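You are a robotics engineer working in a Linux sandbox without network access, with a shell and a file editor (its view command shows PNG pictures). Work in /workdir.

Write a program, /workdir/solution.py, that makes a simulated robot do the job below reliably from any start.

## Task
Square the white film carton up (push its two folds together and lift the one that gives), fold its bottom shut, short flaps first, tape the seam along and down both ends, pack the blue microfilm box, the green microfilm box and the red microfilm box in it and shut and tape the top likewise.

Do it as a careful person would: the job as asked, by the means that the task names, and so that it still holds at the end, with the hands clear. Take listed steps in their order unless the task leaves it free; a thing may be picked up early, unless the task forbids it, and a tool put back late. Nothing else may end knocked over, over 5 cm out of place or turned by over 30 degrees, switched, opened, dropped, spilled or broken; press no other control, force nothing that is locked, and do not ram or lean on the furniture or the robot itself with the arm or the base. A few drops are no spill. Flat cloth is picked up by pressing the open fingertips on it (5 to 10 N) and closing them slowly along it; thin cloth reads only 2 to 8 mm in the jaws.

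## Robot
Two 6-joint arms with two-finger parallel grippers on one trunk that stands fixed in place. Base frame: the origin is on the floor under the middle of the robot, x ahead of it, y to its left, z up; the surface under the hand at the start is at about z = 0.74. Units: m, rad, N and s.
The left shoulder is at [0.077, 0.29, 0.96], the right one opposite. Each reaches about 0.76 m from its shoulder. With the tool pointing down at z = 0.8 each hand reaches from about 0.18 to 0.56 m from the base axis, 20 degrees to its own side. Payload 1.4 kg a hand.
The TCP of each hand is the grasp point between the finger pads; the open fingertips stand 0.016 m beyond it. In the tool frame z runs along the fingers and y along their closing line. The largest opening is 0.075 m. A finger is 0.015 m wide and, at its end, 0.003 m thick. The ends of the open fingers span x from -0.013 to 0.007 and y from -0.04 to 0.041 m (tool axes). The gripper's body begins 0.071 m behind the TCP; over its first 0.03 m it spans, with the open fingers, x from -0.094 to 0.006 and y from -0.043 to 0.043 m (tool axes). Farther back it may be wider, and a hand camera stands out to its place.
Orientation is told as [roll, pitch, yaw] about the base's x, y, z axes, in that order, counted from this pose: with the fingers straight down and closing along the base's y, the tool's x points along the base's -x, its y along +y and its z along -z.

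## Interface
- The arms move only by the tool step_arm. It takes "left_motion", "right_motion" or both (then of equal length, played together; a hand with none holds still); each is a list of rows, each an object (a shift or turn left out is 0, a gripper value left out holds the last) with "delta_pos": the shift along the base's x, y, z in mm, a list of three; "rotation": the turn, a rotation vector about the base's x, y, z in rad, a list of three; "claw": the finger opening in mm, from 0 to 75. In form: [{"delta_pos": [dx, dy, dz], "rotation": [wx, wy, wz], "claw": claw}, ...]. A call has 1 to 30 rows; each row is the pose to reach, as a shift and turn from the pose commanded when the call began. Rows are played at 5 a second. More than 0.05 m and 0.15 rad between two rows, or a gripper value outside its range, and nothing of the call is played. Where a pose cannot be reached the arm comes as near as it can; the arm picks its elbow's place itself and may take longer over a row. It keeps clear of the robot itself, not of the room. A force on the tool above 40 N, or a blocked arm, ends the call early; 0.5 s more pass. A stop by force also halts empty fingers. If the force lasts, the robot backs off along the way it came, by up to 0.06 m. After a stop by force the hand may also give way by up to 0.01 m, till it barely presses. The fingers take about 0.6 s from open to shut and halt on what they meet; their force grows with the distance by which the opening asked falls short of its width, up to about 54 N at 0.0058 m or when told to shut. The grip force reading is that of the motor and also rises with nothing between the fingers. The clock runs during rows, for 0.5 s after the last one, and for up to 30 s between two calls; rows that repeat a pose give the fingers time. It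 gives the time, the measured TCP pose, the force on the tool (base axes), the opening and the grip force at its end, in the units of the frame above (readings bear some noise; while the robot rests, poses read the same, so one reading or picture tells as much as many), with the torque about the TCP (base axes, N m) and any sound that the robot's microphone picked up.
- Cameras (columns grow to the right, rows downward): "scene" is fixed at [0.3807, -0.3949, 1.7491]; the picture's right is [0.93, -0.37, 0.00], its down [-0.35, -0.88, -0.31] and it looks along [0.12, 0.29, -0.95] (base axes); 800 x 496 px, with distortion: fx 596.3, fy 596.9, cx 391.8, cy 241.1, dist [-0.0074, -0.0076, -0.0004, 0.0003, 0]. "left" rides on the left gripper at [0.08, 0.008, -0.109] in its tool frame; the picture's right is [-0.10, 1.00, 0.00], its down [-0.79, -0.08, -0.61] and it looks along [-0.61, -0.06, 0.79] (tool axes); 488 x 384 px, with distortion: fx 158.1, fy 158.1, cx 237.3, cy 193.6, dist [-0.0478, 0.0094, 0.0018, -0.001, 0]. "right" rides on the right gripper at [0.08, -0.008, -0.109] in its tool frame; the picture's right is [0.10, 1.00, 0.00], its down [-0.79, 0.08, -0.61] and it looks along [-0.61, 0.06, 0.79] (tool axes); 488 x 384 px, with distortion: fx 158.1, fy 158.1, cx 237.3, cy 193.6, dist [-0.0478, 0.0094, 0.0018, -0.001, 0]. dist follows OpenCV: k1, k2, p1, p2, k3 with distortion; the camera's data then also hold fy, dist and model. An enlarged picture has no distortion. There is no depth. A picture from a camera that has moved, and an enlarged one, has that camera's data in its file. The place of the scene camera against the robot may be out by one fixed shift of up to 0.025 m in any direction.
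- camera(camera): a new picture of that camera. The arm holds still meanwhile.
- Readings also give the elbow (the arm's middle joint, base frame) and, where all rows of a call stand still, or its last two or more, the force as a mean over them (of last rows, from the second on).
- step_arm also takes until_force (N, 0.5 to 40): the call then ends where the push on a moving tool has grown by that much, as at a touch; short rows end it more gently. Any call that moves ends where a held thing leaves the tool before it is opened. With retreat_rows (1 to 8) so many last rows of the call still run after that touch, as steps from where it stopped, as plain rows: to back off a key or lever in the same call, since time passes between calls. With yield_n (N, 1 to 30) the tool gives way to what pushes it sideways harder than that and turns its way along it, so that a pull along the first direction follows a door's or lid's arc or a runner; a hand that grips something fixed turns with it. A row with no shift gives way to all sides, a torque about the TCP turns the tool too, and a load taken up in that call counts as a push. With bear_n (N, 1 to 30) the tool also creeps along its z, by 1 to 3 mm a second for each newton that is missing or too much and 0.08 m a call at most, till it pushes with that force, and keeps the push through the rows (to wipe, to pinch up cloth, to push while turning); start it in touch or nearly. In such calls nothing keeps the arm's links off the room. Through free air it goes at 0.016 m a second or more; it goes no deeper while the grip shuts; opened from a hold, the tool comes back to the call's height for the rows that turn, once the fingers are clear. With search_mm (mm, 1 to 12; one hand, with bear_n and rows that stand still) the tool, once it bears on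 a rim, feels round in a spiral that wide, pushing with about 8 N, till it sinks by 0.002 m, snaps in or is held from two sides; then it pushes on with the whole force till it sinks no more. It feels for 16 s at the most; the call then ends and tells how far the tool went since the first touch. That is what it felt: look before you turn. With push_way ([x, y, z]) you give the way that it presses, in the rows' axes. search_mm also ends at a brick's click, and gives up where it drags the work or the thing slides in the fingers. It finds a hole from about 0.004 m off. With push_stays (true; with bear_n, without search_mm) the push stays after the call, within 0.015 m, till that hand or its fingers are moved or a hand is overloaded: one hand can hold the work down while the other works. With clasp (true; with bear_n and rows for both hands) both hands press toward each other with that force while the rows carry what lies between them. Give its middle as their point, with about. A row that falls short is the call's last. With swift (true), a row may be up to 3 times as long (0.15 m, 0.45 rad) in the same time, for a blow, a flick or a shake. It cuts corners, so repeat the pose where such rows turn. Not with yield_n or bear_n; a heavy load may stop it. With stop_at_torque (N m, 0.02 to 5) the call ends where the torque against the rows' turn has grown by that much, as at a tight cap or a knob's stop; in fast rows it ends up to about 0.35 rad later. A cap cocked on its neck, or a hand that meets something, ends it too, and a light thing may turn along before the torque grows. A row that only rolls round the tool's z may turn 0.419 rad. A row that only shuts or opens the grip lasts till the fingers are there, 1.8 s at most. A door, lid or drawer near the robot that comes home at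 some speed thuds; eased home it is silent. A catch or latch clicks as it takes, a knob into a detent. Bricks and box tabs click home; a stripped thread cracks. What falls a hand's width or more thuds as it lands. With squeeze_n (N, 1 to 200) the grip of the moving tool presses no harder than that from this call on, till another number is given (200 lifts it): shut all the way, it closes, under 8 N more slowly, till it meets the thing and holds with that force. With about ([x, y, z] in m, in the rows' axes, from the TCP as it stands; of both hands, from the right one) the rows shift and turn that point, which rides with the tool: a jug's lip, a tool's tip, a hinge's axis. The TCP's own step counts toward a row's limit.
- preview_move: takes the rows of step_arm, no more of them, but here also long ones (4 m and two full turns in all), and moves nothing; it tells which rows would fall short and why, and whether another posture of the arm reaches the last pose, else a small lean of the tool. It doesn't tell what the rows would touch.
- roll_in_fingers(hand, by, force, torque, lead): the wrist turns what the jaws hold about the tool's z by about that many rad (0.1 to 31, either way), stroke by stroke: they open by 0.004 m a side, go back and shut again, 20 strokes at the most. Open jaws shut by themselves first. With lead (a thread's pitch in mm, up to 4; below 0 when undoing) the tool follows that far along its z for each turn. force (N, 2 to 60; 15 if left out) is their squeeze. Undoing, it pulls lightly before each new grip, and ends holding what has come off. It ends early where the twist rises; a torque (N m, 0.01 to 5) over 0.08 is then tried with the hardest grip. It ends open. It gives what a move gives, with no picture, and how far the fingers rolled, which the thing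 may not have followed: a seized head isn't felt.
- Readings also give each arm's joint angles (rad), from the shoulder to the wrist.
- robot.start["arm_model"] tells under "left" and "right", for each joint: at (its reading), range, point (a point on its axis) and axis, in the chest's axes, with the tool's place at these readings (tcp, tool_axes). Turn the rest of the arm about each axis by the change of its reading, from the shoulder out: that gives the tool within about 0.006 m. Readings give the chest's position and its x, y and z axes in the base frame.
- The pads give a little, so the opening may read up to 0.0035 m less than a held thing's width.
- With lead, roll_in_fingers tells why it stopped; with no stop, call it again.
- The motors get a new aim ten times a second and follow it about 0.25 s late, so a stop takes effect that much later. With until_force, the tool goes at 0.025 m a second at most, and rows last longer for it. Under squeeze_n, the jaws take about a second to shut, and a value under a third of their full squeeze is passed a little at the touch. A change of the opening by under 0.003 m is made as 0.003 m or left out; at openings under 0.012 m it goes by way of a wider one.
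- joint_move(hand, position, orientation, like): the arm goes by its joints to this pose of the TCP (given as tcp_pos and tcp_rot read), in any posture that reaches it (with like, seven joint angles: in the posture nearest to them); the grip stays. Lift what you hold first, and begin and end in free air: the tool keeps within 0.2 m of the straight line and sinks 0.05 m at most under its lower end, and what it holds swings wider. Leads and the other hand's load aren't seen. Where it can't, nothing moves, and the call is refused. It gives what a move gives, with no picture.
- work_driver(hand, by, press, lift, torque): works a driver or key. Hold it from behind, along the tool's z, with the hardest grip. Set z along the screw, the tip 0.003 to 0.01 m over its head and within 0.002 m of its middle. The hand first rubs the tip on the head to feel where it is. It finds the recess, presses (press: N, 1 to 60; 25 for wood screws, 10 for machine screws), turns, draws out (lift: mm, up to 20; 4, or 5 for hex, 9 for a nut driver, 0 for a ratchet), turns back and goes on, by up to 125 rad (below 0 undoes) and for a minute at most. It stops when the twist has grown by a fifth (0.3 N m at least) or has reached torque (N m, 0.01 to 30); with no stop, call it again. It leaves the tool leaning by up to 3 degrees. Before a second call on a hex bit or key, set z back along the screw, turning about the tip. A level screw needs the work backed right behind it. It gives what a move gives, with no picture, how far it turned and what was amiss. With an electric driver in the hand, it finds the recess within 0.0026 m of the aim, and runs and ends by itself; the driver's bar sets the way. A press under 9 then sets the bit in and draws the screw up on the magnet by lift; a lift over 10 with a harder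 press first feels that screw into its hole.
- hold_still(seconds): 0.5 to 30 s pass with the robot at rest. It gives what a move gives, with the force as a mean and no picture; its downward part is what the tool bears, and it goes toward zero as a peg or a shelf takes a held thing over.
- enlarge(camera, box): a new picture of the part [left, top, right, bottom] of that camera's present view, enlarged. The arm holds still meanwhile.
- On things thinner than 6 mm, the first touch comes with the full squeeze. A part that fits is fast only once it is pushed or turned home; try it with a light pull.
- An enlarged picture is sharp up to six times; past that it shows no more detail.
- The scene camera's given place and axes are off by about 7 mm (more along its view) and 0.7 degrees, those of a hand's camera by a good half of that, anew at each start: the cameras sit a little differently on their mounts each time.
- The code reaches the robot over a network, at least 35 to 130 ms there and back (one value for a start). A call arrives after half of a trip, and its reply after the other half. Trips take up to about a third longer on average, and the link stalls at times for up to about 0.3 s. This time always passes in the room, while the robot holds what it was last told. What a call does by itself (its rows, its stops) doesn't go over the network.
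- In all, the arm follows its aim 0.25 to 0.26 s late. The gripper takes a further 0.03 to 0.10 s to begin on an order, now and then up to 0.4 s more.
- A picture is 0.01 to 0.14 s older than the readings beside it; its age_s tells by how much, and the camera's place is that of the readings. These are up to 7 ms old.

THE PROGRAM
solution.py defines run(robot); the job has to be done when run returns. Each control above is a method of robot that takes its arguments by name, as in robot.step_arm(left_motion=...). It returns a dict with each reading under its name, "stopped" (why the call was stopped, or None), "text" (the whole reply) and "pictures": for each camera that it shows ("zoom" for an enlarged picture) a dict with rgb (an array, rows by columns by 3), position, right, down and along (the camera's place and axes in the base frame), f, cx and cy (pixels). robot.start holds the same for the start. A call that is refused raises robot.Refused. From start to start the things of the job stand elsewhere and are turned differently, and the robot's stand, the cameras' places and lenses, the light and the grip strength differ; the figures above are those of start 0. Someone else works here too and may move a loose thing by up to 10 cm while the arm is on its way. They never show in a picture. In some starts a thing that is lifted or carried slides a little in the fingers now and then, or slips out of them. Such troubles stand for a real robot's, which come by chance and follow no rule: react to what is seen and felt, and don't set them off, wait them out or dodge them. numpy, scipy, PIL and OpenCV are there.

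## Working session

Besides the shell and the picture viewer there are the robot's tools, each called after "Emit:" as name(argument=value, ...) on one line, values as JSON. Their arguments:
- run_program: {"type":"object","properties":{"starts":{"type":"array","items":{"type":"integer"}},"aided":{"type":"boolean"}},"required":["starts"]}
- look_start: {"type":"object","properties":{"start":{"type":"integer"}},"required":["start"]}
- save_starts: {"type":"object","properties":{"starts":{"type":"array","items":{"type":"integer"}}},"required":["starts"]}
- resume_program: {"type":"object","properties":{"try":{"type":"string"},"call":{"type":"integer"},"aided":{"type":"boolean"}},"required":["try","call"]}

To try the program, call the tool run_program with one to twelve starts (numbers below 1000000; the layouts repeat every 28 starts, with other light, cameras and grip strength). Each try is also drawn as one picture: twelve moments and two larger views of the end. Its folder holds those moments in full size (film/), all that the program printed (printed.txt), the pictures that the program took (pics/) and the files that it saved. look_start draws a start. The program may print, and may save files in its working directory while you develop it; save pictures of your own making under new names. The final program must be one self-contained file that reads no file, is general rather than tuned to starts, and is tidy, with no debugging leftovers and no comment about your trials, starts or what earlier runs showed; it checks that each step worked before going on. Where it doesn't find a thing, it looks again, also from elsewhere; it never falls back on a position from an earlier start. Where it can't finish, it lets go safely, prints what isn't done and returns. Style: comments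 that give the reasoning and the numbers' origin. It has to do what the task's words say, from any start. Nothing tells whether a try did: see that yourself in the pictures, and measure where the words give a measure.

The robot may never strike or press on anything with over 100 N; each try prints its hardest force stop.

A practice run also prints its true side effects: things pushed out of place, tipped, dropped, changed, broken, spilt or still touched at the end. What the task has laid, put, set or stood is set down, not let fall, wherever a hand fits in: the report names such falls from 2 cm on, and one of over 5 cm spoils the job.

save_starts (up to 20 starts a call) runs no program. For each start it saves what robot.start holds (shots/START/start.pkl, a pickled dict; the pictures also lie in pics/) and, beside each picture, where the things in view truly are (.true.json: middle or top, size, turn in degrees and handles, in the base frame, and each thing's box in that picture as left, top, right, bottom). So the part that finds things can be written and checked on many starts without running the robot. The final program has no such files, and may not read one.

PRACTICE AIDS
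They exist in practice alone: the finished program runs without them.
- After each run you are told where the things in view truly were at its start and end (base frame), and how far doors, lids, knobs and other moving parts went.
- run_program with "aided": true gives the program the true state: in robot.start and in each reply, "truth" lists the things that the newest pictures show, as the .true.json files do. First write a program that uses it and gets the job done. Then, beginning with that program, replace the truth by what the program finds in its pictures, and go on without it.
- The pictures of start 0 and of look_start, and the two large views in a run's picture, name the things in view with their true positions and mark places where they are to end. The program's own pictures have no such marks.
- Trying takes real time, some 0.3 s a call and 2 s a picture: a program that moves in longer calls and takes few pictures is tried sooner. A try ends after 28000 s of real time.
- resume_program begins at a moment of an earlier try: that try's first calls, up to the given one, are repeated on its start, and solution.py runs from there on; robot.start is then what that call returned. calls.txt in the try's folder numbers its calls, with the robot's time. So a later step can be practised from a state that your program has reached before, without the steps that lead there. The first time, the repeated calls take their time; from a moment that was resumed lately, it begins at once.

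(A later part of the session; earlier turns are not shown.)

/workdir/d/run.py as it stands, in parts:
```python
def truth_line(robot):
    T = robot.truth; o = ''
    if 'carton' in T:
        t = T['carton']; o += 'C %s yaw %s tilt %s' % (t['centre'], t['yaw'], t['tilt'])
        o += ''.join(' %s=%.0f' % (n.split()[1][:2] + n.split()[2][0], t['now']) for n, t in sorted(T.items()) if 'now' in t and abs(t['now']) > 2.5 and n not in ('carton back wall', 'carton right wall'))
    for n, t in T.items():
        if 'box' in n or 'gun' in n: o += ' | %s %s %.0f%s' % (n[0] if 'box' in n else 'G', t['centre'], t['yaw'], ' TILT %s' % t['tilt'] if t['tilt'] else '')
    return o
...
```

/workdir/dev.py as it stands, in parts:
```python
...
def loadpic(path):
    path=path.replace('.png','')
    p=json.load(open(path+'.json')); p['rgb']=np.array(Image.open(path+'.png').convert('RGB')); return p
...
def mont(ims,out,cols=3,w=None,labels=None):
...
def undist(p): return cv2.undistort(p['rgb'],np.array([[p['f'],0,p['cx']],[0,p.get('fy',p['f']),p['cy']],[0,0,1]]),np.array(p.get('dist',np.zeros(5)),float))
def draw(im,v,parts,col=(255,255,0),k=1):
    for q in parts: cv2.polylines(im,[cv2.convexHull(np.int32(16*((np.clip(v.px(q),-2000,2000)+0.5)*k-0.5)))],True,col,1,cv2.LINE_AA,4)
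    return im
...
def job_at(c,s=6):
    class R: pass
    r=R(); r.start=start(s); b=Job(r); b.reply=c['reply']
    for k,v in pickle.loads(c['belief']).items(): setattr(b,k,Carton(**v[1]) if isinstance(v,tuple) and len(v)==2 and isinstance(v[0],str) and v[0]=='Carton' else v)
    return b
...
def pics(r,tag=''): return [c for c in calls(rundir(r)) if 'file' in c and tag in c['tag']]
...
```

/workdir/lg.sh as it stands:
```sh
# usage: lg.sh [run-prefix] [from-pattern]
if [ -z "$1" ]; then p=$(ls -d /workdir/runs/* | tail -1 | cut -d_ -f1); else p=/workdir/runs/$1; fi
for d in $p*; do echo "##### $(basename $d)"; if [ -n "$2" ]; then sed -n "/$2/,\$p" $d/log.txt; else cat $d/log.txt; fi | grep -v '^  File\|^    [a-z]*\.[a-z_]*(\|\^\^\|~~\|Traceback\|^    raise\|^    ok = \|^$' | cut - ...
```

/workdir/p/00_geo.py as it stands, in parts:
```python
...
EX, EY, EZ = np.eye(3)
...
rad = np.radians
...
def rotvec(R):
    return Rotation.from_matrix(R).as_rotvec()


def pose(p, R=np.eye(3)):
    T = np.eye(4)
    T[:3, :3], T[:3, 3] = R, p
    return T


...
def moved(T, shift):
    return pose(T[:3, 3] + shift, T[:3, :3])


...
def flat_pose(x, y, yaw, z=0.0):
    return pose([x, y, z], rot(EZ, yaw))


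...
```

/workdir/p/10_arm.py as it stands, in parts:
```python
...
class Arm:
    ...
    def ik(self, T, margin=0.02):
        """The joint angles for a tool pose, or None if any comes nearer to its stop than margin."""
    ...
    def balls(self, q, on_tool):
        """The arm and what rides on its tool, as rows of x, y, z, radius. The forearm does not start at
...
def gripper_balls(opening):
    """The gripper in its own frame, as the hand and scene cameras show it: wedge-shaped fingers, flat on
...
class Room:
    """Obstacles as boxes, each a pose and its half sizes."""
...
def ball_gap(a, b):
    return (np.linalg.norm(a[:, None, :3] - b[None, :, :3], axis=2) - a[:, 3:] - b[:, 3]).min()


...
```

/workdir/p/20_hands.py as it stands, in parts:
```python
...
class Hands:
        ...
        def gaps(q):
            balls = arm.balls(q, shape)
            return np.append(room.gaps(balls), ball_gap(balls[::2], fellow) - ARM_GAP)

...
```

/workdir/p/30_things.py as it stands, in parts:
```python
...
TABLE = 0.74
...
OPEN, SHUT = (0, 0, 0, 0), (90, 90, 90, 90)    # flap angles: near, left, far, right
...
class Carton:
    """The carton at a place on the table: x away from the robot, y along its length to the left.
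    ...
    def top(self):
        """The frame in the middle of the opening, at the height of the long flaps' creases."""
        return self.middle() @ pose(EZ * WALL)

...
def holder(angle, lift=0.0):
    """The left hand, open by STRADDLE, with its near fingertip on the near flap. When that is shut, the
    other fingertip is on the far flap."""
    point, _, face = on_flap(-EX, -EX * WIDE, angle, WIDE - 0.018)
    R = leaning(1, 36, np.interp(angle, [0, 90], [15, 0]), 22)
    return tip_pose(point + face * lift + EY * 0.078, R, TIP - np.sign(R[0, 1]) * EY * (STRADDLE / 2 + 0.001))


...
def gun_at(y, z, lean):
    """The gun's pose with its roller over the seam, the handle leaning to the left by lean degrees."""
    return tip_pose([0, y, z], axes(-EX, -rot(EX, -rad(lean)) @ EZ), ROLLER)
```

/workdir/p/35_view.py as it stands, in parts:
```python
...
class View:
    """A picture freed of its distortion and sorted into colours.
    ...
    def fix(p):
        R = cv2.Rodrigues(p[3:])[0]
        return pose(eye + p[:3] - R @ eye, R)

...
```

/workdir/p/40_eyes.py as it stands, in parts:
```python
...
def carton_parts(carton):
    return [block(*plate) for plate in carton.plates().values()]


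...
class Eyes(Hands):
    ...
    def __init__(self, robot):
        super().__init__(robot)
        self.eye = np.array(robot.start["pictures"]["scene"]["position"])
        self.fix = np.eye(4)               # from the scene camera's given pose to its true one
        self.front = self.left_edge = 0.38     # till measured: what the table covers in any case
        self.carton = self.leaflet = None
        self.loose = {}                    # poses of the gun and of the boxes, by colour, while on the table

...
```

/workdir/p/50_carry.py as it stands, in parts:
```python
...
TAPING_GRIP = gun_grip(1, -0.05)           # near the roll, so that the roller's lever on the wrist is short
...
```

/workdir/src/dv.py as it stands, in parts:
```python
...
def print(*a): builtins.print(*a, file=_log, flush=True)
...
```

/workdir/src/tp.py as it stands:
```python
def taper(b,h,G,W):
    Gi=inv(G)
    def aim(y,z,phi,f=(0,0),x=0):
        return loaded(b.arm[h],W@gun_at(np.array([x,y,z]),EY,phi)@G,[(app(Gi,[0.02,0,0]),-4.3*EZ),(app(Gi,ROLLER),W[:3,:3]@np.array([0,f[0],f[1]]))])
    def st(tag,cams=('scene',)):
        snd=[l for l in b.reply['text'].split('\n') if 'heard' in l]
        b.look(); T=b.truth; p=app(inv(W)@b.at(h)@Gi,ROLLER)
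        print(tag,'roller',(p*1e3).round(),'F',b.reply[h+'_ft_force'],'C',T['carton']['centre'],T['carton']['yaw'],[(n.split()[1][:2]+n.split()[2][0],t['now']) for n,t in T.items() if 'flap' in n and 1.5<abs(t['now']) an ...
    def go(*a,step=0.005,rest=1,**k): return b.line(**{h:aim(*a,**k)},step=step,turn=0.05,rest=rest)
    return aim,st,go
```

```bash
cd /workdir && cat > t11.py <<'EOF'
exec(open('dev.py').read())
P=[c for c in pics('079') if 'scene' in c['file']]
print([(i,c['t']) for i,c in enumerate(P)])
ims=[]
for i in (2,4,8,9):
    c=P[i]; b=job_at(P[min(i+1,len(P)-1)]); p=loadpic(c['file']); v=View(p,b.fix,b.bare); im=cv2.resize(undist(p),None,fx=2,fy=2,interpolation=cv2.INTER_CUBIC)
    T=c['truth']; m=(np.array(T['carton']['centre'])+T['carton back wall']['centre'])/2
    draw(im,v,carton_parts(b.carton),(255,0,0),2)
    draw(im,v,carton_parts(replace(b.carton,place=flat_pose(m[0],m[1],rad(T['carton']['yaw']+90),TABLE))),(0,255,0),2)
    ims.append(im[220:900,500:1150])
print(b.fix[:3,3], np.degrees(rotvec(b.fix[:3,:3])), v.T[:3,3], p['position'])
mont(ims,'a.jpg',4,480)
EOF
python3 t11.py
```

```text
[(0, 290.1), (1, 303.1), (2, 312.4), (3, 322.4), (4, 344.9), (5, 354.8), (6, 395.6), (7, 400.5), (8, 419.3), (9, 435.3), (10, 511.4)]
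[0.023 0.013 0.002] [ 0.194 -0.133 -0.781] [ 0.158 -0.669  1.477] [0.148, -0.6757, 1.4769]
```

View /workdir/v/a.jpg

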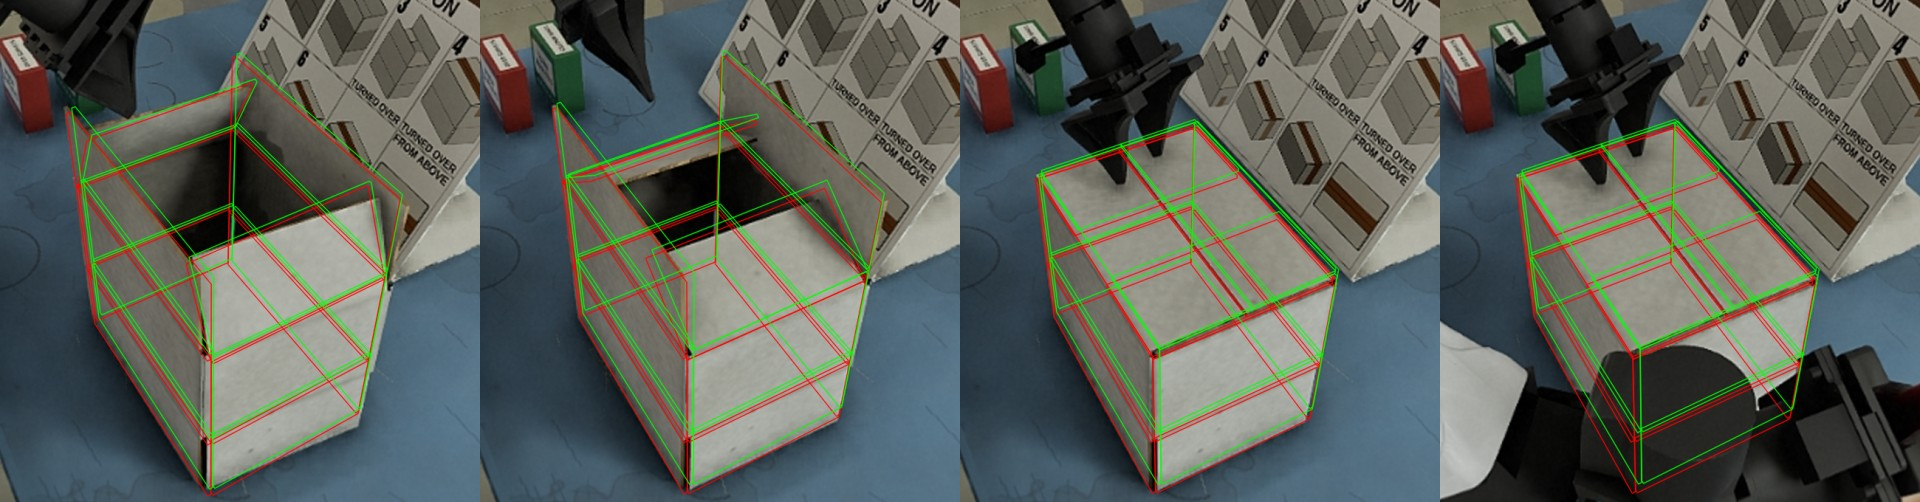

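```bash
cd /workdir && for r in 068 069 070 071 072; do sh lg.sh $r | cut -c1-200 | head -40; done; cat d/tp.py
```

```text
##### 068_start0
    take gun [ 0.36  -0.66   0.611] [ 0.355 -0.661  0.618]
    width 0.0217
[ -0.146  -0.055 -25.   ] roller [  -1. -146.  -56.] [1.0, -0.5, -3.5] [] true-read [-1.  1. -5.] 89 [0.351, -0.148, 0.884] -92.0 [90.3, 88.6]
      437.3 heard: rip
[ -0.136  -0.055 -25.      5.5  ] roller [  -1. -136.  -55.] [-1.9, -3.1, -4.0] ['heard: rip'] true-read [-1. -2. -6.] 89 [0.351, -0.148, 0.884] -92.0 [90.3, 88.6]
[ -0.136  -0.045 -25.      5.5  ] roller [  -1. -136.  -48.] [1.3, -4.0, -6.6] [] true-read [-2. -2. -6.] 89 [0.351, -0.148, 0.884] -92.0 [90.3, 88.6]
[ -0.136  -0.035 -25.      5.5  ] roller [  -1. -136.  -37.] [0.2, -4.6, -6.0] [] true-read [-1. -3. -7.] 89 [0.351, -0.148, 0.884] -92.0 [90.3, 88.6]
      441.5 heard: rip
[ -0.136  -0.025 -25.      5.5  ] roller [  -1. -136.  -27.] [-0.3, -5.5, -6.5] ['heard: rip'] true-read [-2. -3. -7.] 89 [0.351, -0.148, 0.884] -92.0 [90.3, 88.6]
[ -0.136  -0.015 -25.      5.5  ] roller [  -2. -135.  -18.] [-0.6, -5.3, -6.2] [] true-read [-2. -2. -6.] 89 [0.351, -0.148, 0.884] -92.0 [90.3, 88.6]
      444.3 heard: rip
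[ -0.136  -0.005 -25.      5.5  ] roller [  -3. -136.   -8.] [1.2, -3.8, -6.8] ['heard: rip'] true-read [-2. -2. -6.] 89 [0.351, -0.148, 0.884] -92.0 [90.3, 88.6]
[ -0.135   0.005 -13.333   5.168   2.394] roller [  -8. -135.   -2.] [0.4, -3.2, -6.8] [] true-read [-3. -2. -7.] 87 [0.351, -0.148, 0.884] -92.0 [90.3, 88.6]
[-0.131  0.011 -5.     3.889  4.95 ] roller [ -17. -134.   -8.] [0.6, -4.0, -6.3] [] true-read [-4. -3. -6.] 84 [0.351, -0.148, 0.884] -92.0 [90.3, 88.6]
[-0.125  0.015  3.333  1.881  6.578] roller [ -26. -134.  -11.] [-1.0, -3.5, -6.0] [] true-read [-5. -2. -6.] 82 [0.351, -0.148, 0.884] -92.0 [90.3, 88.6]
[-0.12   0.016 10.     0.     7.   ] roller [ -29. -133.  -12.] [-1.9, -2.0, -6.0] [] true-read [-5. -2. -5.] 82 [0.351, -0.148, 0.884] -92.0 [90.3, 88.6]
[-0.11   0.016 15.     0.     7.   ] roller [ -29. -132.  -10.] [1.4, -4.6, -3.8] [] true-read [-6. -2. -5.] 82 [0.351, -0.148, 0.884] -92.0 [90.3, 88.5]
[-0.1    0.016 15.     0.     7.   ] roller [ -30. -131.   -9.] [-0.7, -4.9, -5.5] [] true-read [-6. -3. -4.] 81 [0.351, -0.148, 0.884] -92.0 [90.3, 88.5]
[-0.09   0.016 15.     0.     7.   ] roller [ -32. -131.   -8.] [-1.1, -6.1, -5.2] [] true-read [-5. -3. -4.] 81 [0.351, -0.148, 0.884] -92.0 [90.3, 88.5]
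[-0.08   0.016 15.     0.     7.   ] roller [ -34. -130.   -7.] [-1.6, -7.9, -6.9] [] true-read [-5. -4. -4.] 82 [0.351, -0.148, 0.884] -92.0 [90.3, 88.5]
[-0.07   0.016 15.     0.     7.   ] roller [ -35. -129.   -6.] [0.1, -7.8, -3.7] [] true-read [-5. -4. -4.] 82 [0.351, -0.148, 0.884] -92.0 [90.3, 88.5]
[-0.06   0.016 15.     0.     7.   ] roller [ -38. -127.   -6.] [-2.5, -10.0, -4.9] [] true-read [-5. -5. -3.] 83 [0.351, -0.148, 0.884] -92.0 [90.3, 88.5]
[-0.05   0.016 15.     0.     7.   ] roller [ -40. -124.   -6.] [0.9, -8.3, -4.2] [] true-read [-5. -5. -3.] 83 [0.351, -0.148, 0.884] -92.0 [90.3, 88.4]
[-0.04   0.016 15.     0.     7.   ] roller [ -43. -121.   -3.] [-1.8, -10.9, -5.2] [] true-read [-4. -5. -3.] 84 [0.351, -0.146, 0.886] -92.0 [90.3, 88.1]
[-0.03   0.016 15.     0.     7.   ] roller [ -43. -117.   -2.] [-2.1, -11.2, -3.6] [] true-read [-4. -6. -3.] 85 [0.352, -0.145, 0.887] -92.0 [90.3, 87.8]
      470.4 heard: snap
[-0.02   0.016 15.     0.     7.   ] roller [-16. -28.  -4.] [0.3, -0.5, -1.9] [] true-read [-1. -1. -6.] 89 [0.399, 0.049, 0.884] -113.0 [52.6, 52.6]
[ 0.     0.016 15.     0.     7.   ] roller [-16.  -8.  -2.] [-0.6, -0.8, -4.0] [] true-read [-1. -1. -6.] 89 [0.399, 0.049, 0.884] -113.0 [52.6, 52.6]
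[ 0.02   0.016 15.     0.     7.   ] roller [-14.  12.  -2.] [-2.0, -2.5, -6.0] [] true-read [-1. -1. -5.] 90 [0.399, 0.049, 0.884] -113.0 [52.6, 52.6]
[ 0.04   0.016 15.     0.     7.   ] roller [-14.  32.  -0.] [-0.2, -1.3, -3.5] [] true-read [-2. -1. -6.] 90 [0.399, 0.049, 0.884] -113.0 [52.6, 52.6]
[ 0.06   0.016 15.     0.     7.   ] roller [-13.  50.  -1.] [-1.9, -3.6, -4.7] [] true-read [-2. -1. -6.] 90 [0.401, 0.062, 0.884] -113.0 [52.5, 52.5]
[ 0.08   0.016 15.     0.     7.   ] roller [-12.  71.   2.] [-1.7, -3.1, -5.5] [] true-read [-1. -2. -5.] 91 [0.404, 0.082, 0.884] -114.0 [52.4, 52.4]
[ 0.095  0.016 30.     0.     7.   ] roller [-4. 99.  4.] [-2.5, -4.0, -5.7] [] true-read [-1. -1. -6.] 92 [0.411, 0.122, 0.884] -114.0 [52.3, 52.4]
[ 0.108  0.016 45.     0.     7.   ] roller [ -1. 121.   1.] [-0.3, -0.8, -2.9] [] true-read [-2. -1. -6.] 93 [0.415, 0.163, 0.884] -117.0 [52.3, 52.5]
[ 0.112  0.016 80.     0.     7.   ] roller [ -1. 122. -11.] [-3.0, -6.8, 0.8] [] true-read [-1. -2. -6.] 93 [0.398, 0.205, 0.884] -121.0 [55.3, 78.6]
[ 0.113  0.016 88.     0.     7.   ] roller [ -1. 119.  -6.] [0.7, -2.9, 5.3] [] true-read [-1. -2. -5.] 93 [0.394, 0.211, 0.884] -121.0 [70.1, 81.8]
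##### 069_start0
    take gun [ 0.36  -0.66   0.611] [ 0.355 -0.661  0.623]
    width 0.0217
[ -0.146  -0.055 -25.   ] roller [  -1. -147.  -56.] [2.4, -1.3, -4.4] [] true-read [-2.  1. -6.] 89 [0.351, -0.148, 0.884] -92.0 [90.3, 88.6]
      437.1 heard: rip
[ -0.136  -0.055 -25.      5.5  ] roller [  -1. -135.  -55.] [-1.7, -5.8, -2.5] ['heard: rip'] true-read [-3. -2. -6.] 89 [0.351, -0.148, 0.884] -92.0 [90.3, 88.6]
[ -0.136  -0.045 -25.      5.5  ] roller [  -2. -135.  -48.] [-0.1, -5.3, -6.9] [] true-read [-2. -3. -6.] 89 [0.351, -0.148, 0.884] -92.0 [90.3, 88.6]
[ -0.136  -0.035 -25.      5.5  ] roller [  -1. -135.  -37.] [1.1, -5.4, -6.4] [] true-read [-3. -3. -6.] 89 [0.351, -0.148, 0.884] -92.0 [90.3, 88.6]
      441.3 heard: rip
[ -0.136  -0.025 -25.      5.5  ] roller [  -1. -135.  -27.] [-0.3, -5.0, -6.4] ['heard: rip'] true-read [-2. -2. -6.] 89 [0.351, -0.148, 0.884] -92.0 [90.3, 88.6]
[ -0.136  -0.015 -25.      5.5  ] roller [  -2. -135.  -17.] [0.9, -5.1, -7.2] [] true-read [-3. -2. -6.] 89 [0.351, -0.148, 0.884] -92.0 [90.3, 88.6]
      444.1 heard: rip
[ -0.136  -0.005 -25.      5.5  ] roller [  -3. -135.   -8.] [0.3, -4.2, -6.8] ['heard: rip'] true-read [-3. -2. -7.] 89 [0.351, -0.148, 0.884] -92.0 [90.3, 88.6]
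[ -0.136   0.008 -20.      3.   ] roller [  -1. -133.    9.] [-0.7, -3.5, -5.2] [] true-read [-3. -1. -7.] 89 [0.351, -0.148, 0.884] -92.0 [90.3, 88.6]
[ -0.133   0.024 -10.      1.   ] roller [  -3. -125.   24.] [0.5, -0.1, -5.7] [] true-read [-5.  0. -7.] 88 [0.351, -0.148, 0.884] -92.0 [90.3, 88.6]
[-0.116  0.028 10.   ] roller [  -4. -115.   24.] [-0.8, -1.7, -5.2] [] true-read [-6. -0. -6.] 88 [0.351, -0.148, 0.884] -92.0 [90.3, 88.5]
[-0.114  0.02  15.   ] roller [  -2. -114.   21.] [-5.6, -2.8, -4.5] [] true-read [-5. -0. -6.] 88 [0.351, -0.148, 0.884] -92.0 [90.3, 88.8]
[-0.114  0.016 15.     0.     3.   ] roller [   1. -115.   19.] [-0.1, 0.6, 2.7] [] true-read [-6.  0. -4.] 89 [0.355, -0.149, 0.884] -92.0 [90.3, 88.9]
[-0.114  0.016 15.     0.     5.   ] roller [   1. -116.   19.] [-1.0, -0.7, 3.7] [] true-read [-5.  0. -4.] 89 [0.355, -0.149, 0.884] -92.0 [90.3, 88.8]
[-0.114  0.016 15.     0.     8.   ] roller [   1. -115.   18.] [-0.9, -0.7, 6.0] [] true-read [-5. -0. -4.] 89 [0.356, -0.149, 0.884] -92.0 [90.3, 88.7]
[-0.11   0.016 15.     0.     8.   ] roller [   1. -114.   18.] [-1.1, -1.7, 3.2] [] true-read [-6. -1. -4.] 89 [0.356, -0.149, 0.884] -92.0 [90.3, 88.6]
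[-0.1    0.016 15.     0.     8.   ] roller [   1. -107.   18.] [-2.9, -1.7, 3.3] [] true-read [-5. -1. -3.] 89 [0.356, -0.149, 0.884] -92.0 [90.3, 88.2]
[-0.09   0.016 15.     0.     8.   ] roller [  1. -98.  17.] [-1.3, -3.4, 4.6] [] true-read [-5. -2. -4.] 89 [0.357, -0.149, 0.883] -92.0 [90.3, 87.9]
[-0.08   0.016 15.     0.     8.   ] roller [  1. -87.  17.] [-1.3, -1.4, 5.5] [] true-read [-6. -1. -4.] 89 [0.358, -0.149, 0.883] -92.0 [90.3, 87.3]
[-0.07   0.016 15.     0.     8.   ] roller [  0. -77.  17.] [-2.1, -1.5, 3.1] [] true-read [-6. -1. -3.] 89 [0.358, -0.149, 0.883] -92.0 [90.3, 87.2]
[-0.06   0.016 15.     0.     8.   ] roller [  1. -67.  17.] [-2.0, -1.8, 5.8] [] true-read [-6. -2. -3.] 89 [0.358, -0.149, 0.883] -92.0 [90.3, 87.1]
[-0.05   0.016 15.     0.     8.   ] roller [  1. -57.  17.] [-1.8, -3.4, 3.3] [] true-read [-6. -2. -3.] 89 [0.358, -0.149, 0.883] -92.0 [90.3, 87.2]
[-0.04   0.016 15.     0.     8.   ] roller [  1. -47.  17.] [-2.3, -2.4, 5.4] [] true-read [-6. -1. -3.] 89 [0.358, -0.149, 0.883] -92.0 [90.3, 87.1]
[-0.03   0.016 15.     0.     8.   ] roller [  1. -39.  17.] [-1.5, -2.3, 2.5] [] true-read [-6. -1. -3.] 89 [0.358, -0.149, 0.883] -92.0 [90.3, 87.1]
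[-0.02   0.016 15.     0.     8.   ] roller [ -2. -34.  17.] [-1.8, -3.2, 2.9] [] true-read [-6. -2. -3.] 89 [0.359, -0.144, 0.884] -95.0 [90.3, 84.8]
      478.7 heard: snap
[ 0.     0.016 15.     0.     8.   ] roller [ -3. -14.  17.] [-1.2, -2.5, 3.5] ['heard: snap'] true-read [-6. -3. -3.] 89 [0.357, -0.143, 0.884] -95.0 [90.3, 84.8]
[ 0.02   0.016 15.     0.     8.   ] roller [-3.  2. 17.] [-2.9, -3.6, 4.0] [] true-read [-6. -3. -3.] 89 [0.357, -0.143, 0.884] -95.0 [90.3, 84.7]
[ 0.04   0.016 15.     0.     8.   ] roller [-2. 22. 17.] [-2.1, -2.6, 2.5] [] true-read [-6. -2. -3.] 89 [0.357, -0.143, 0.884] -95.0 [90.3, 84.7]
[ 0.06   0.016 15.     0.     8.   ] roller [-2. 42. 17.] [-3.5, -2.9, 3.3] [] true-read [-6. -3. -3.] 89 [0.357, -0.143, 0.884] -95.0 [90.3, 84.7]
[ 0.08   0.016 15.     0.     8.   ] roller [-2. 61. 17.] [-2.5, -4.7, 4.6] [] true-read [-5. -3. -3.] 89 [0.356, -0.143, 0.884] -95.0 [90.3, 84.7]
[ 0.095  0.016 30.     0.     8.   ] roller [-4. 81. 17.] [-2.1, -4.5, 2.9] [] true-read [-6. -1. -2.] 88 [0.352, -0.143, 0.884] -95.0 [90.3, 83.8]
[ 0.108  0.016 45.     0.     8.   ] roller [ -3. 101.  16.] [0.4, -1.9, 1.7] [] true-read [-6. -1. -4.] 88 [0.352, -0.143, 0.884] -95.0 [90.0, 84.4]
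[ 0.112  0.016 80.     0.     8.   ] roller [ -3. 111.  14.] [-1.7, -6.1, 3.3] [] true-read [-5.  0. -5.] 88 [0.351, -0.142, 0.884] -95.0 [90.0, 86.0]
[ 0.113  0.016 88.     0.     8.   ] roller [ -2. 112.  14.] [-0.3, 2.2, 2.6] [] true-read [-6.  1. -5.] 88 [0.351, -0.142, 0.884] -95.0 [90.0, 86.3]
##### 070_start0
    take gun [ 0.36  -0.66   0.611] [ 0.355 -0.661  0.623]
    width 0.0217
[ -0.146  -0.055 -25.   ] roller [   5. -146.  -55.] [2.4, -1.6, -4.6] [] true-read [-2.  1. -6.] 89 [0.351, -0.148, 0.884] -92.0 [90.3, 88.6]
[ -0.136  -0.055 -25.      5.5  ] roller [   5. -135.  -55.] [1.2, -6.4, -3.5] [] true-read [-1. -2. -6.] 90 [0.351, -0.148, 0.884] -92.0 [90.3, 88.6]
      440.1 heard: rip, rip
[ -0.136  -0.005 -25.      5.5  ] roller [   3. -135.   -7.] [0.5, -3.5, -6.5] ['heard: rip, rip'] true-read [-2. -2. -6.] 89 [0.351, -0.148, 0.884] -92.0 [90.3, 88.6]
[ -0.136   0.008 -20.      3.   ] roller [   5. -132.   10.] [1.3, -2.7, -1.3] [] true-read [-2. -1. -6.] 90 [0.351, -0.148, 0.884] -92.0 [90.3, 88.6]
[ -0.133   0.024 -10.      1.   ] roller [  12. -125.   24.] [0.8, -0.8, -1.9] [] true-read [-4. -0. -8.] 88 [0.351, -0.148, 0.884] -92.0 [90.3, 88.6]
[-0.112  0.028 10.   ] roller [  16. -111.   28.] [-2.3, -1.9, -5.2] [] true-read [-5. -0. -7.] 88 [0.351, -0.148, 0.884] -92.0 [90.3, 88.5]
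[-0.112  0.02  15.   ] roller [  17. -111.   23.] [-3.5, -1.1, -4.5] [] true-read [-5. -0. -6.] 89 [0.351, -0.148, 0.884] -92.0 [90.3, 89.0]
      452.6 heard: rip
[-0.112  0.016 15.     0.     3.   ] roller [  18. -111.   20.] [1.1, 0.3, 1.5] ['heard: rip'] true-read [-5.  0. -5.] 89 [0.351, -0.148, 0.884] -92.0 [90.3, 90.3]
[-0.112  0.016 15.     0.     6.   ] roller [  18. -111.   19.] [-1.1, -0.4, -0.4] [] true-read [-5. -0. -4.] 89 [0.351, -0.148, 0.884] -92.0 [90.3, 90.3]
[-0.1    0.016 15.     0.     6.   ] roller [  18. -103.   19.] [0.1, -1.0, 3.5] [] true-read [-4. -1. -4.] 89 [0.351, -0.148, 0.884] -92.0 [90.3, 90.3]
      456.8 heard: rip
[-0.09   0.016 15.     0.     6.   ] roller [ 17. -93.  19.] [-1.2, -1.6, 0.7] ['heard: rip'] true-read [-5. -1. -4.] 89 [0.351, -0.148, 0.884] -92.0 [90.3, 90.3]
[-0.08   0.016 15.     0.     6.   ] roller [ 18. -81.  19.] [-1.4, -1.9, 1.2] [] true-read [-5. -1. -4.] 89 [0.351, -0.148, 0.884] -92.0 [90.3, 90.3]
      459.3 heard: rip
[-0.07   0.016 15.     0.     6.   ] roller [ 18. -72.  19.] [-1.6, -1.1, 0.4] ['heard: rip'] true-read [-5. -2. -4.] 89 [0.351, -0.149, 0.884] -92.0 [90.3, 90.3]
[-0.06   0.016 15.     0.     6.   ] roller [ 17. -62.  19.] [-1.4, -2.3, -0.6] [] true-read [-4. -2. -4.] 89 [0.351, -0.149, 0.884] -92.0 [90.3, 90.3]
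      461.8 heard: rip
[-0.05   0.016 15.     0.     6.   ] roller [ 17. -51.  19.] [-2.4, -1.8, 1.4] ['heard: rip'] true-read [-5. -1. -4.] 89 [0.351, -0.149, 0.884] -92.0 [90.3, 90.3]
[-0.04   0.016 15.     0.     6.   ] roller [ 18. -42.  19.] [-1.6, -2.4, 1.2] [] true-read [-5. -1. -4.] 89 [0.351, -0.149, 0.884] -92.0 [90.3, 90.3]
      464.3 heard: rip
[-0.03   0.016 15.     0.     6.   ] roller [ 18. -33.  19.] [-2.1, -2.1, 1.7] ['heard: rip'] true-read [-5. -1. -4.] 89 [0.351, -0.149, 0.884] -92.0 [90.3, 90.3]
[-0.02   0.016 15.     0.     6.   ] roller [ 20. -22.  19.] [-1.1, -1.8, 2.2] [] true-read [-4. -2. -4.] 90 [0.347, -0.148, 0.884] -92.0 [90.3, 90.3]
      473.1 heard: rip
[ 0.     0.016 15.     0.     6.   ] roller [19. -2. 19.] [-0.9, -1.6, 2.1] ['heard: rip'] true-read [-4. -2. -4.] 89 [0.346, -0.148, 0.884] -92.0 [90.3, 90.3]
      474.7 heard: rip
[ 0.02   0.016 15.     0.     6.   ] roller [18. 19. 19.] [-1.6, -2.4, 2.3] ['heard: rip'] true-read [-5. -2. -4.] 89 [0.345, -0.148, 0.884] -92.0 [90.3, 90.3]
      476.5 heard: rip
[ 0.04   0.016 15.     0.     6.   ] roller [17. 37. 19.] [-0.7, -2.4, 2.2] ['heard: rip'] true-read [-4. -2. -4.] 89 [0.345, -0.148, 0.884] -92.0 [90.3, 90.3]
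      478.3 heard: rip
[ 0.06   0.016 15.     0.     6.   ] roller [17. 56. 19.] [-2.6, -3.4, 0.3] ['heard: rip'] true-read [-5. -2. -3.] 89 [0.345, -0.148, 0.884] -92.0 [90.3, 90.3]
      480.1 heard: rip
[ 0.08   0.016 15.     0.     6.   ] roller [17. 77. 19.] [-0.9, -2.8, 1.9] ['heard: rip'] true-read [-5. -2. -3.] 89 [0.345, -0.148, 0.884] -92.0 [90.2, 90.3]
      483.8 heard: rip
[ 0.095  0.016 30.     0.     6.   ] roller [15. 90. 18.] [-3.7, -4.1, 0.4] ['heard: rip'] true-read [-5. -1. -3.] 89 [0.344, -0.148, 0.884] -92.0 [90.2, 90.3]
[ 0.108  0.016 45.     0.     6.   ] roller [ 15. 104.  17.] [-1.3, -5.0, 0.4] [] true-read [-5. -1. -4.] 88 [0.344, -0.148, 0.884] -92.0 [90.2, 90.3]
##### 071_start0
    take gun [ 0.36  -0.66   0.611] [ 0.355 -0.661  0.623]
    width 0.0217
[ -0.146  -0.055 -25.   ] roller [   5. -146.  -55.] [2.4, -1.6, -4.6] [] true-read [-2.  1. -6.] 89 [0.351, -0.148, 0.884] -92.0 [90.3, 88.6]
[ -0.136  -0.055 -25.      5.5  ] roller [   5. -135.  -55.] [1.2, -6.4, -3.5] [] true-read [-1. -2. -6.] 90 [0.351, -0.148, 0.884] -92.0 [90.3, 88.6]
      440.1 heard: rip, rip
[ -0.136  -0.005 -25.      5.5  ] roller [   3. -135.   -7.] [0.5, -3.5, -6.5] ['heard: rip, rip'] true-read [-2. -2. -6.] 89 [0.351, -0.148, 0.884] -92.0 [90.3, 88.6]
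[ -0.136   0.008 -20.      3.   ] roller [   5. -132.   10.] [1.3, -2.7, -1.3] [] true-read [-2. -1. -6.] 90 [0.351, -0.148, 0.884] -92.0 [90.3, 88.6]
[ -0.133   0.024 -10.      1.   ] roller [  11. -124.   23.] [-1.1, -0.9, -4.2] [] true-read [-3. -1. -7.] 88 [0.351, -0.148, 0.884] -92.0 [90.3, 88.6]
[-0.112  0.028 10.   ] roller [  13. -111.   27.] [-1.3, -1.1, -4.8] [] true-read [-4. -0. -6.] 88 [0.351, -0.148, 0.884] -92.0 [90.3, 88.6]
[-0.112  0.02  15.   ] roller [  16. -112.   23.] [-1.0, -0.9, -2.8] [] true-read [-5. -1. -6.] 89 [0.351, -0.148, 0.884] -92.0 [90.3, 88.9]
      452.8 heard: rip
[-0.112  0.016 15.     0.     6.   ] roller [  17. -110.   19.] [-0.2, -1.0, 2.5] ['heard: rip'] true-read [-5. -1. -4.] 89 [0.351, -0.148, 0.884] -92.0 [90.3, 90.3]
      455.4 heard: rip
[-0.07   0.016 15.     0.     6.   ] roller [ 17. -75.  19.] [-0.8, -2.0, 1.6] ['heard: rip'] true-read [-5. -2. -4.] 89 [0.351, -0.148, 0.884] -92.0 [90.3, 90.3]
--- dx 0.008
[-0.046  0.016 15.     0.     6.   ] roller [ 23. -46.  19.] [-1.6, -2.7, -0.5] [] true-read [-5. -1. -3.] 89 [0.341, -0.148, 0.884] -92.0 [90.3, 90.3]
      474.2 heard: rip
[-0.046  0.016 15.     0.     6.   ] roller [ 16. -49.  19.] [-1.3, -2.1, 0.9] ['heard: rip'] true-read [-5. -1. -3.] 89 [0.341, -0.148, 0.884] -92.0 [90.2, 90.3]
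--- dx 0.013
[-0.022  0.016 15.     0.     6.   ] roller [ 29. -23.  19.] [-1.7, -2.5, 2.2] [] true-read [-4. -2. -3.] 90 [0.341, -0.148, 0.884] -92.0 [90.2, 90.3]
      488.1 heard: rip
[-0.022  0.016 15.     0.     6.   ] roller [ 14. -24.  19.] [-1.1, -3.7, 1.7] ['heard: rip'] true-read [-5. -2. -3.] 89 [0.341, -0.148, 0.884] -92.0 [90.2, 90.3]
--- dx 0.018
[ 0.002  0.016 15.     0.     6.   ] roller [35.  1. 19.] [-2.9, -3.4, 1.8] [] true-read [-4. -2. -3.] 90 [0.341, -0.148, 0.884] -92.0 [90.2, 90.3]
      502.2 heard: rip
[ 0.002  0.016 15.     0.     6.   ] roller [15. -0. 19.] [-1.2, -3.2, 1.4] ['heard: rip'] true-read [-5. -2. -3.] 89 [0.341, -0.148, 0.884] -92.0 [90.2, 90.3]
--- dx -0.011
      506.9 heard: rip
      508.7 heard: rip
[ 0.026  0.016 15.     0.     6.   ] roller [ 4. 25. 19.] [-2.4, -2.6, 1.1] ['heard: rip'] true-read [-4. -2. -3.] 89 [0.341, -0.148, 0.884] -92.0 [90.2, 90.3]
--- dx -0.016
      515.0 heard: rip
[ 0.05   0.016 15.     0.     6.   ] roller [ 1. 47. 19.] [-1.8, -3.1, 2.7] ['heard: rip'] true-read [-5. -2. -3.] 90 [0.341, -0.148, 0.884] -92.0 [90.2, 90.3]
--- dx -0.021
      521.2 heard: rip
[ 0.074  0.016 15.     0.     6.   ] roller [-6. 71. 19.] [-2.5, -2.4, 0.5] ['heard: rip'] true-read [-4. -1. -3.] 90 [0.341, -0.148, 0.884] -92.0 [90.2, 90.3]
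      528.3 heard: rip
[ 0.09   0.016 20.     0.     6.   ] roller [13. 86. 19.] [-1.4, -3.0, 0.2] ['heard: rip'] true-read [-5. -2. -4.] 89 [0.341, -0.148, 0.884] -92.0 [90.2, 90.3]
[ 0.1    0.016 30.     0.     6.   ] roller [12. 95. 18.] [-1.6, -3.3, 0.8] [] true-read [-5. -1. -4.] 89 [0.341, -0.148, 0.884] -92.0 [90.2, 90.3]
##### 072_start0
-0.045 0.02 -30 30 -60 [86, 69, 72, 81, 98, 99, 88, 77, 66, 61, 65, 73, 32, 19, 17, 46, 46, 39, 32, 24]
    left hand would fall short: row 24, 25, 26, 27, 28, 29, 30 (row 24: the arm would meet the other arm; short by 0.008 m and 0.017 rad; another posture of the arm reaches the last pose)
-0.06 0.06 0 30 -30 [70, 70, 75, 96, 95, 82, 70, 53, 53, 65, 81, 62, 61, 40, 25, 27, 29, 33, 37, 43]
    left hand would fall short: row 18, 19, 20, 23, 24, 25, 26, 27, 28, 29, 30 (row 18: the arm would meet the other arm; short by 0.04 m and 0.105 rad; no clear posture reaches the last pose from her
-0.06 0.09 -30 20 90 [70, 88, 103, 111, 111, 86, 66, 66, 54, 50, 54, 54, 55, 48, 37, 41, 37, 33, 28, 24]
    left hand would fall short: row 29, 30 (row 29: the arm would meet the other arm; short by 0.011 m and 0.0 rad; no clear posture reaches the last pose from here; it does with the tool turned by [0
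-0.06 0.06 -30 20 -60 [95, 114, 134, 156, 156, 131, 107, 107, 85, 68, 57, 51, 48, 39, 29, 31, 27, 24, 22, 19]
    left hand would fall short: row 23, 24, 25, 26, 27, 28, 29, 30 (row 23: the arm would meet the other arm; short by 0.023 m and 0.035 rad; another posture of the arm reaches the last pose)
-0.045 0.02 -60 40 -30 [64, 59, 55, 55, 63, 78, 86, 81, 75, 75, 63, 51, 41, 33, 27, 22, 26, 30, 34, 29]
    every row is in reach
-0.045 0.06 -30 30 -90 [75, 82, 105, 105, 97, 78, 60, 51, 61, 81, 72, 58, 58, 44, 41, 23, 21, 17, 14, 14]
    left hand would fall short: row 22, 23, 24, 25 (row 22: the arm would meet the other arm; short by 0.013 m and 0.035 rad; another posture of the arm reaches the last pose)
-0.045 0.06 -30 30 100 [117, 117, 101, 90, 85, 85, 92, 92, 74, 62, 52, 50, 56, 44, 39, 36, 33, 30, 27, 22]
    left hand would fall short: row 26, 27, 28, 29, 30 (row 26: the arm would meet the other arm; short by 0.019 m and 0.052 rad; no clear posture reaches the last pose from here; it does with the too
0.045 0.06 -30 35 -60 [76, 91, 81, 80, 80, 67, 57, 59, 66, 73, 73, 54, 38, 24, 14, 13, 11, 7, 4, -3]
    every row is in reach
def run(robot):
    b = resume(robot); robot = b.robot
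    b.take("gun", lambda T: TAPING_GRIP)
    _, grip, park = b.held["right"]; top = b.carton.top(); roller = app(inv(grip), ROLLER)
    def aim(y, z, lean, along=0.0, down=0.0):
        return b.pushing("right", top @ moved(gun_at(y, z, lean), X * EX) @ grip, top[:3, :3] @ [0, along, -down], roller)
    def lead(*p, look=True):
        b.move("right", aim(*p), step=0.005, turn=0.05, rest=1)
        s = [l for l in b.reply['text'].split('\n') if 'heard' in l]; F = b.reply['right_ft_force']
        if look: robot.camera(camera='scene'); look > 1 and robot.camera(camera='left')
        T = robot.truth; g = T['red tape gun']
        log(np.array(p), 'roller', (1e3 * app(inv(top) @ b.at('right'), roller)).round(), F, s, 'true-read', (1e3 * (g['centre'] - (b.at('right') @ inv(grip))[:3, 3])).round(), g['tilt'], T['carton']['centre'], T['carton']['yaw'],
            [T[n]['now'] for n in ('carton front bottom flap', 'carton back bottom flap')])
    wall, lid = LONG + CARD + ROLLER_R, CARD + ROLLER_R
    b.travel("right", top @ gun_at(-wall - 0.045, -0.055, -25) @ grip, margin=0.02, step=0.03)
    X = 0.005; lead(-wall - 0.01, -0.055, -25)
    for z in (-0.055, -0.005): lead(-wall, z, -25, 5.5)
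    F = OPT.get('F', 7)
    lead(-wall, 0.008, -20, 3); X = 0.014; lead(-wall + 0.003, lid + 0.008, -10, 1); lead(-0.112, lid + 0.012, 10)
    lead(-0.112, lid + 0.004, 15); lead(-0.112, lid, 15, 0, F); lead(-0.07, lid, 15, 0, F)
    b.move("left", [top @ holder(90), top @ holder(90, 0.04)], step=0.01); b.withdraw("left", 0.0)
    y = -0.07
    for dx in (0.008, 0.013, 0.018, -0.011, -0.016, -0.021):
        log('--- dx', dx)
        for X in (0.014 + dx, 0.014):
            b.move('right', [aim(y, lid + 0.012, 15)], step=0.008, rest=1); b.move('right', [aim(y, lid + 0.002, 15), aim(y, lid, 15, 0, F)], step=0.005)
            lead(y + 0.024, lid, 15, 0, F); ok = 'rip' in b.reply['text']
            b.move('right', [aim(y + 0.024, lid + 0.002, 15), aim(y + 0.024, lid + 0.012, 15)], step=0.008)
            if ok: break
        y += 0.024
    X = 0.012
    b.move('right', [aim(y, lid + 0.012, 15)], step=0.008, rest=1); b.move('right', [aim(y, lid + 0.002, 15), aim(y, lid, 15, 0, F)], step=0.005)
    for p in ((0.09, lid, 20), (0.1, lid, 30), (0.108, lid, 45), (0.112, lid, 60), (0.112, lid, 75), (0.113, lid, 88)): lead(*p, 0, F)
    log(b.at('right'), b.joints('right'))
    b.travel("left", top @ steadier(0.03), margin=0.018)
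    robot.camera(camera='left')
```

```bash
cd /workdir && cat > t10.py <<'EOF'
exec(open('dev.py').read())
fixed={"table": (pose([0.7, 0, TABLE - 0.05]), (0.54, 1, 0.05)),"stand": (pose([0, 0, TABLE - 0.05]), (0.2, 0.7, 0.05)),"shoulders": (pose([0, 0, 0.8]), (0.145, 0.7, 0.045)),"trunk": (pose([-0.1, 0, 1.0]), (0.1, 0.1, 0.8))}
R=Room(fixed)
for dx in (-0.14,0.135):
  for y,lean in itertools.product((-0.1,-0.06,0),(-25,0,15)):
    o=[]
    for x,lower in itertools.product((0.43,0.478),(OPEN,SHUT)):
        C=Carton(flat_pose(x,-0.16,rad(3),TABLE),True,lower=lower); top=C.top()
        T=top@moved(gun_at(y,-0.012,lean),dx*EX)@TAPING_GRIP; q=A['right'].ik(T,-0.6)
        if q is None: o.append(None); continue
        m=np.minimum(q-A['right'].lo,A['right'].hi-q); B=A['right'].balls(q,gripper_balls(0.022))
        BL=A['left'].balls(A['left'].ik(top@holder(90)),gripper_balls(0.05))
        o.append((round(np.degrees(m.min())),int(m.argmin())+1,round(1e3*R.gaps(B).min()),round(1e3*ball_gap(B,BL))))
    print(dx,y,lean,o)
P=pics('071'); print([(i,c['t'],os.path.basename(c['file'])) for i,c in enumerate(P)][-8:])
Q=[c for c in P if 'scene' in c['file']]
mont([loadpic(Q[-1]['file'])['rgb'][60:400,200:640],P[-1]['file']],'a.jpg',2,700)
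EOF
python3 t10.py
```

```text
-0.14 -0.1 -25 [(20, 3, 5, 252), (2, 3, 19, 252), (23, 3, 58, 252), (7, 3, 70, 252)]
-0.14 -0.1 0 [(20, 2, 70, 189), (9, 3, 70, 189), (28, 3, 70, 189), (10, 3, 70, 189)]
-0.14 -0.1 15 [(24, 2, 70, 150), (9, 3, 70, 150), (29, 3, 70, 150), (10, 3, 70, 150)]
-0.14 -0.06 -25 [(19, 3, 21, 215), (1, 3, 18, 215), (21, 3, 70, 215), (4, 3, 70, 215)]
-0.14 -0.06 0 [(21, 2, 70, 156), (9, 3, 70, 156), (28, 3, 70, 156), (10, 3, 70, 156)]
-0.14 -0.06 15 [(28, 3, 70, 123), (9, 3, 70, 123), (30, 3, 70, 123), (12, 3, 70, 123)]
-0.14 0 -25 [(16, 2, 70, 163), (1, 3, 70, 163), (20, 3, 70, 163), (2, 3, 70, 163)]
-0.14 0 0 [(28, 3, 70, 118), (9, 3, 70, 118), (30, 3, 70, 118), (12, 3, 70, 118)]
-0.14 0 15 [(26, 5, 70, 97), (14, 3, 70, 97), (33, 3, 70, 97), (17, 3, 70, 97)]
0.135 -0.1 -25 [(53, 4, 70, 205), (34, 4, 70, 205), (55, 4, 70, 205), (38, 4, 70, 205)]
0.135 -0.1 0 [(61, 4, 70, 161), (41, 4, 70, 161), (62, 4, 70, 161), (44, 4, 70, 161)]
0.135 -0.1 15 [(61, 4, 70, 108), (42, 4, 70, 108), (62, 4, 70, 109), (45, 4, 70, 109)]
0.135 -0.06 -25 [(52, 4, 70, 168), (33, 4, 70, 168), (55, 4, 70, 168), (37, 4, 70, 168)]
0.135 -0.06 0 [(61, 4, 70, 125), (41, 4, 70, 125), (62, 4, 70, 125), (44, 4, 70, 125)]
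0.135 -0.06 15 [(61, 4, 70, 71), (42, 4, 70, 71), (63, 4, 70, 73), (45, 4, 70, 73)]
0.135 0 -25 [(52, 4, 70, 115), (33, 4, 70, 115), (54, 4, 70, 115), (37, 4, 70, 115)]
0.135 0 0 [(61, 4, 70, 71), (42, 4, 70, 71), (63, 4, 70, 71), (45, 4, 70, 71)]
0.135 0 15 [(61, 4, 70, 20), (43, 4, 70, 20), (64, 4, 70, 21), (47, 4, 70, 21)]Traceback (most recent call last):
  File "/workdir/t10.py", line 15, in <module>
    P=pics('071'); print([(i,c['t'],os.path.basename(c['file'])) for i,c in enumerate(P)][-8:])
                             ~^^^^^
KeyError: 't'
```

View /workdir/v/a.jpg

```text
The path /workdir/v/a.jpg does not exist. Please provide a valid path.
```

```bash
cd /workdir && cat > t10.py <<'EOF'
exec(open('dev.py').read())
P=pics('071'); Q=[c for c in P if 'scene' in c['file']]
G=[c for c in pics('079') if 'right' in c['file']]
mont([loadpic(Q[-1]['file'])['rgb'][60:400,200:640],P[-1]['file'],G[0]['file']],'a.jpg',3,600)
EOF
python3 t10.py
```

```text
(no output)
```

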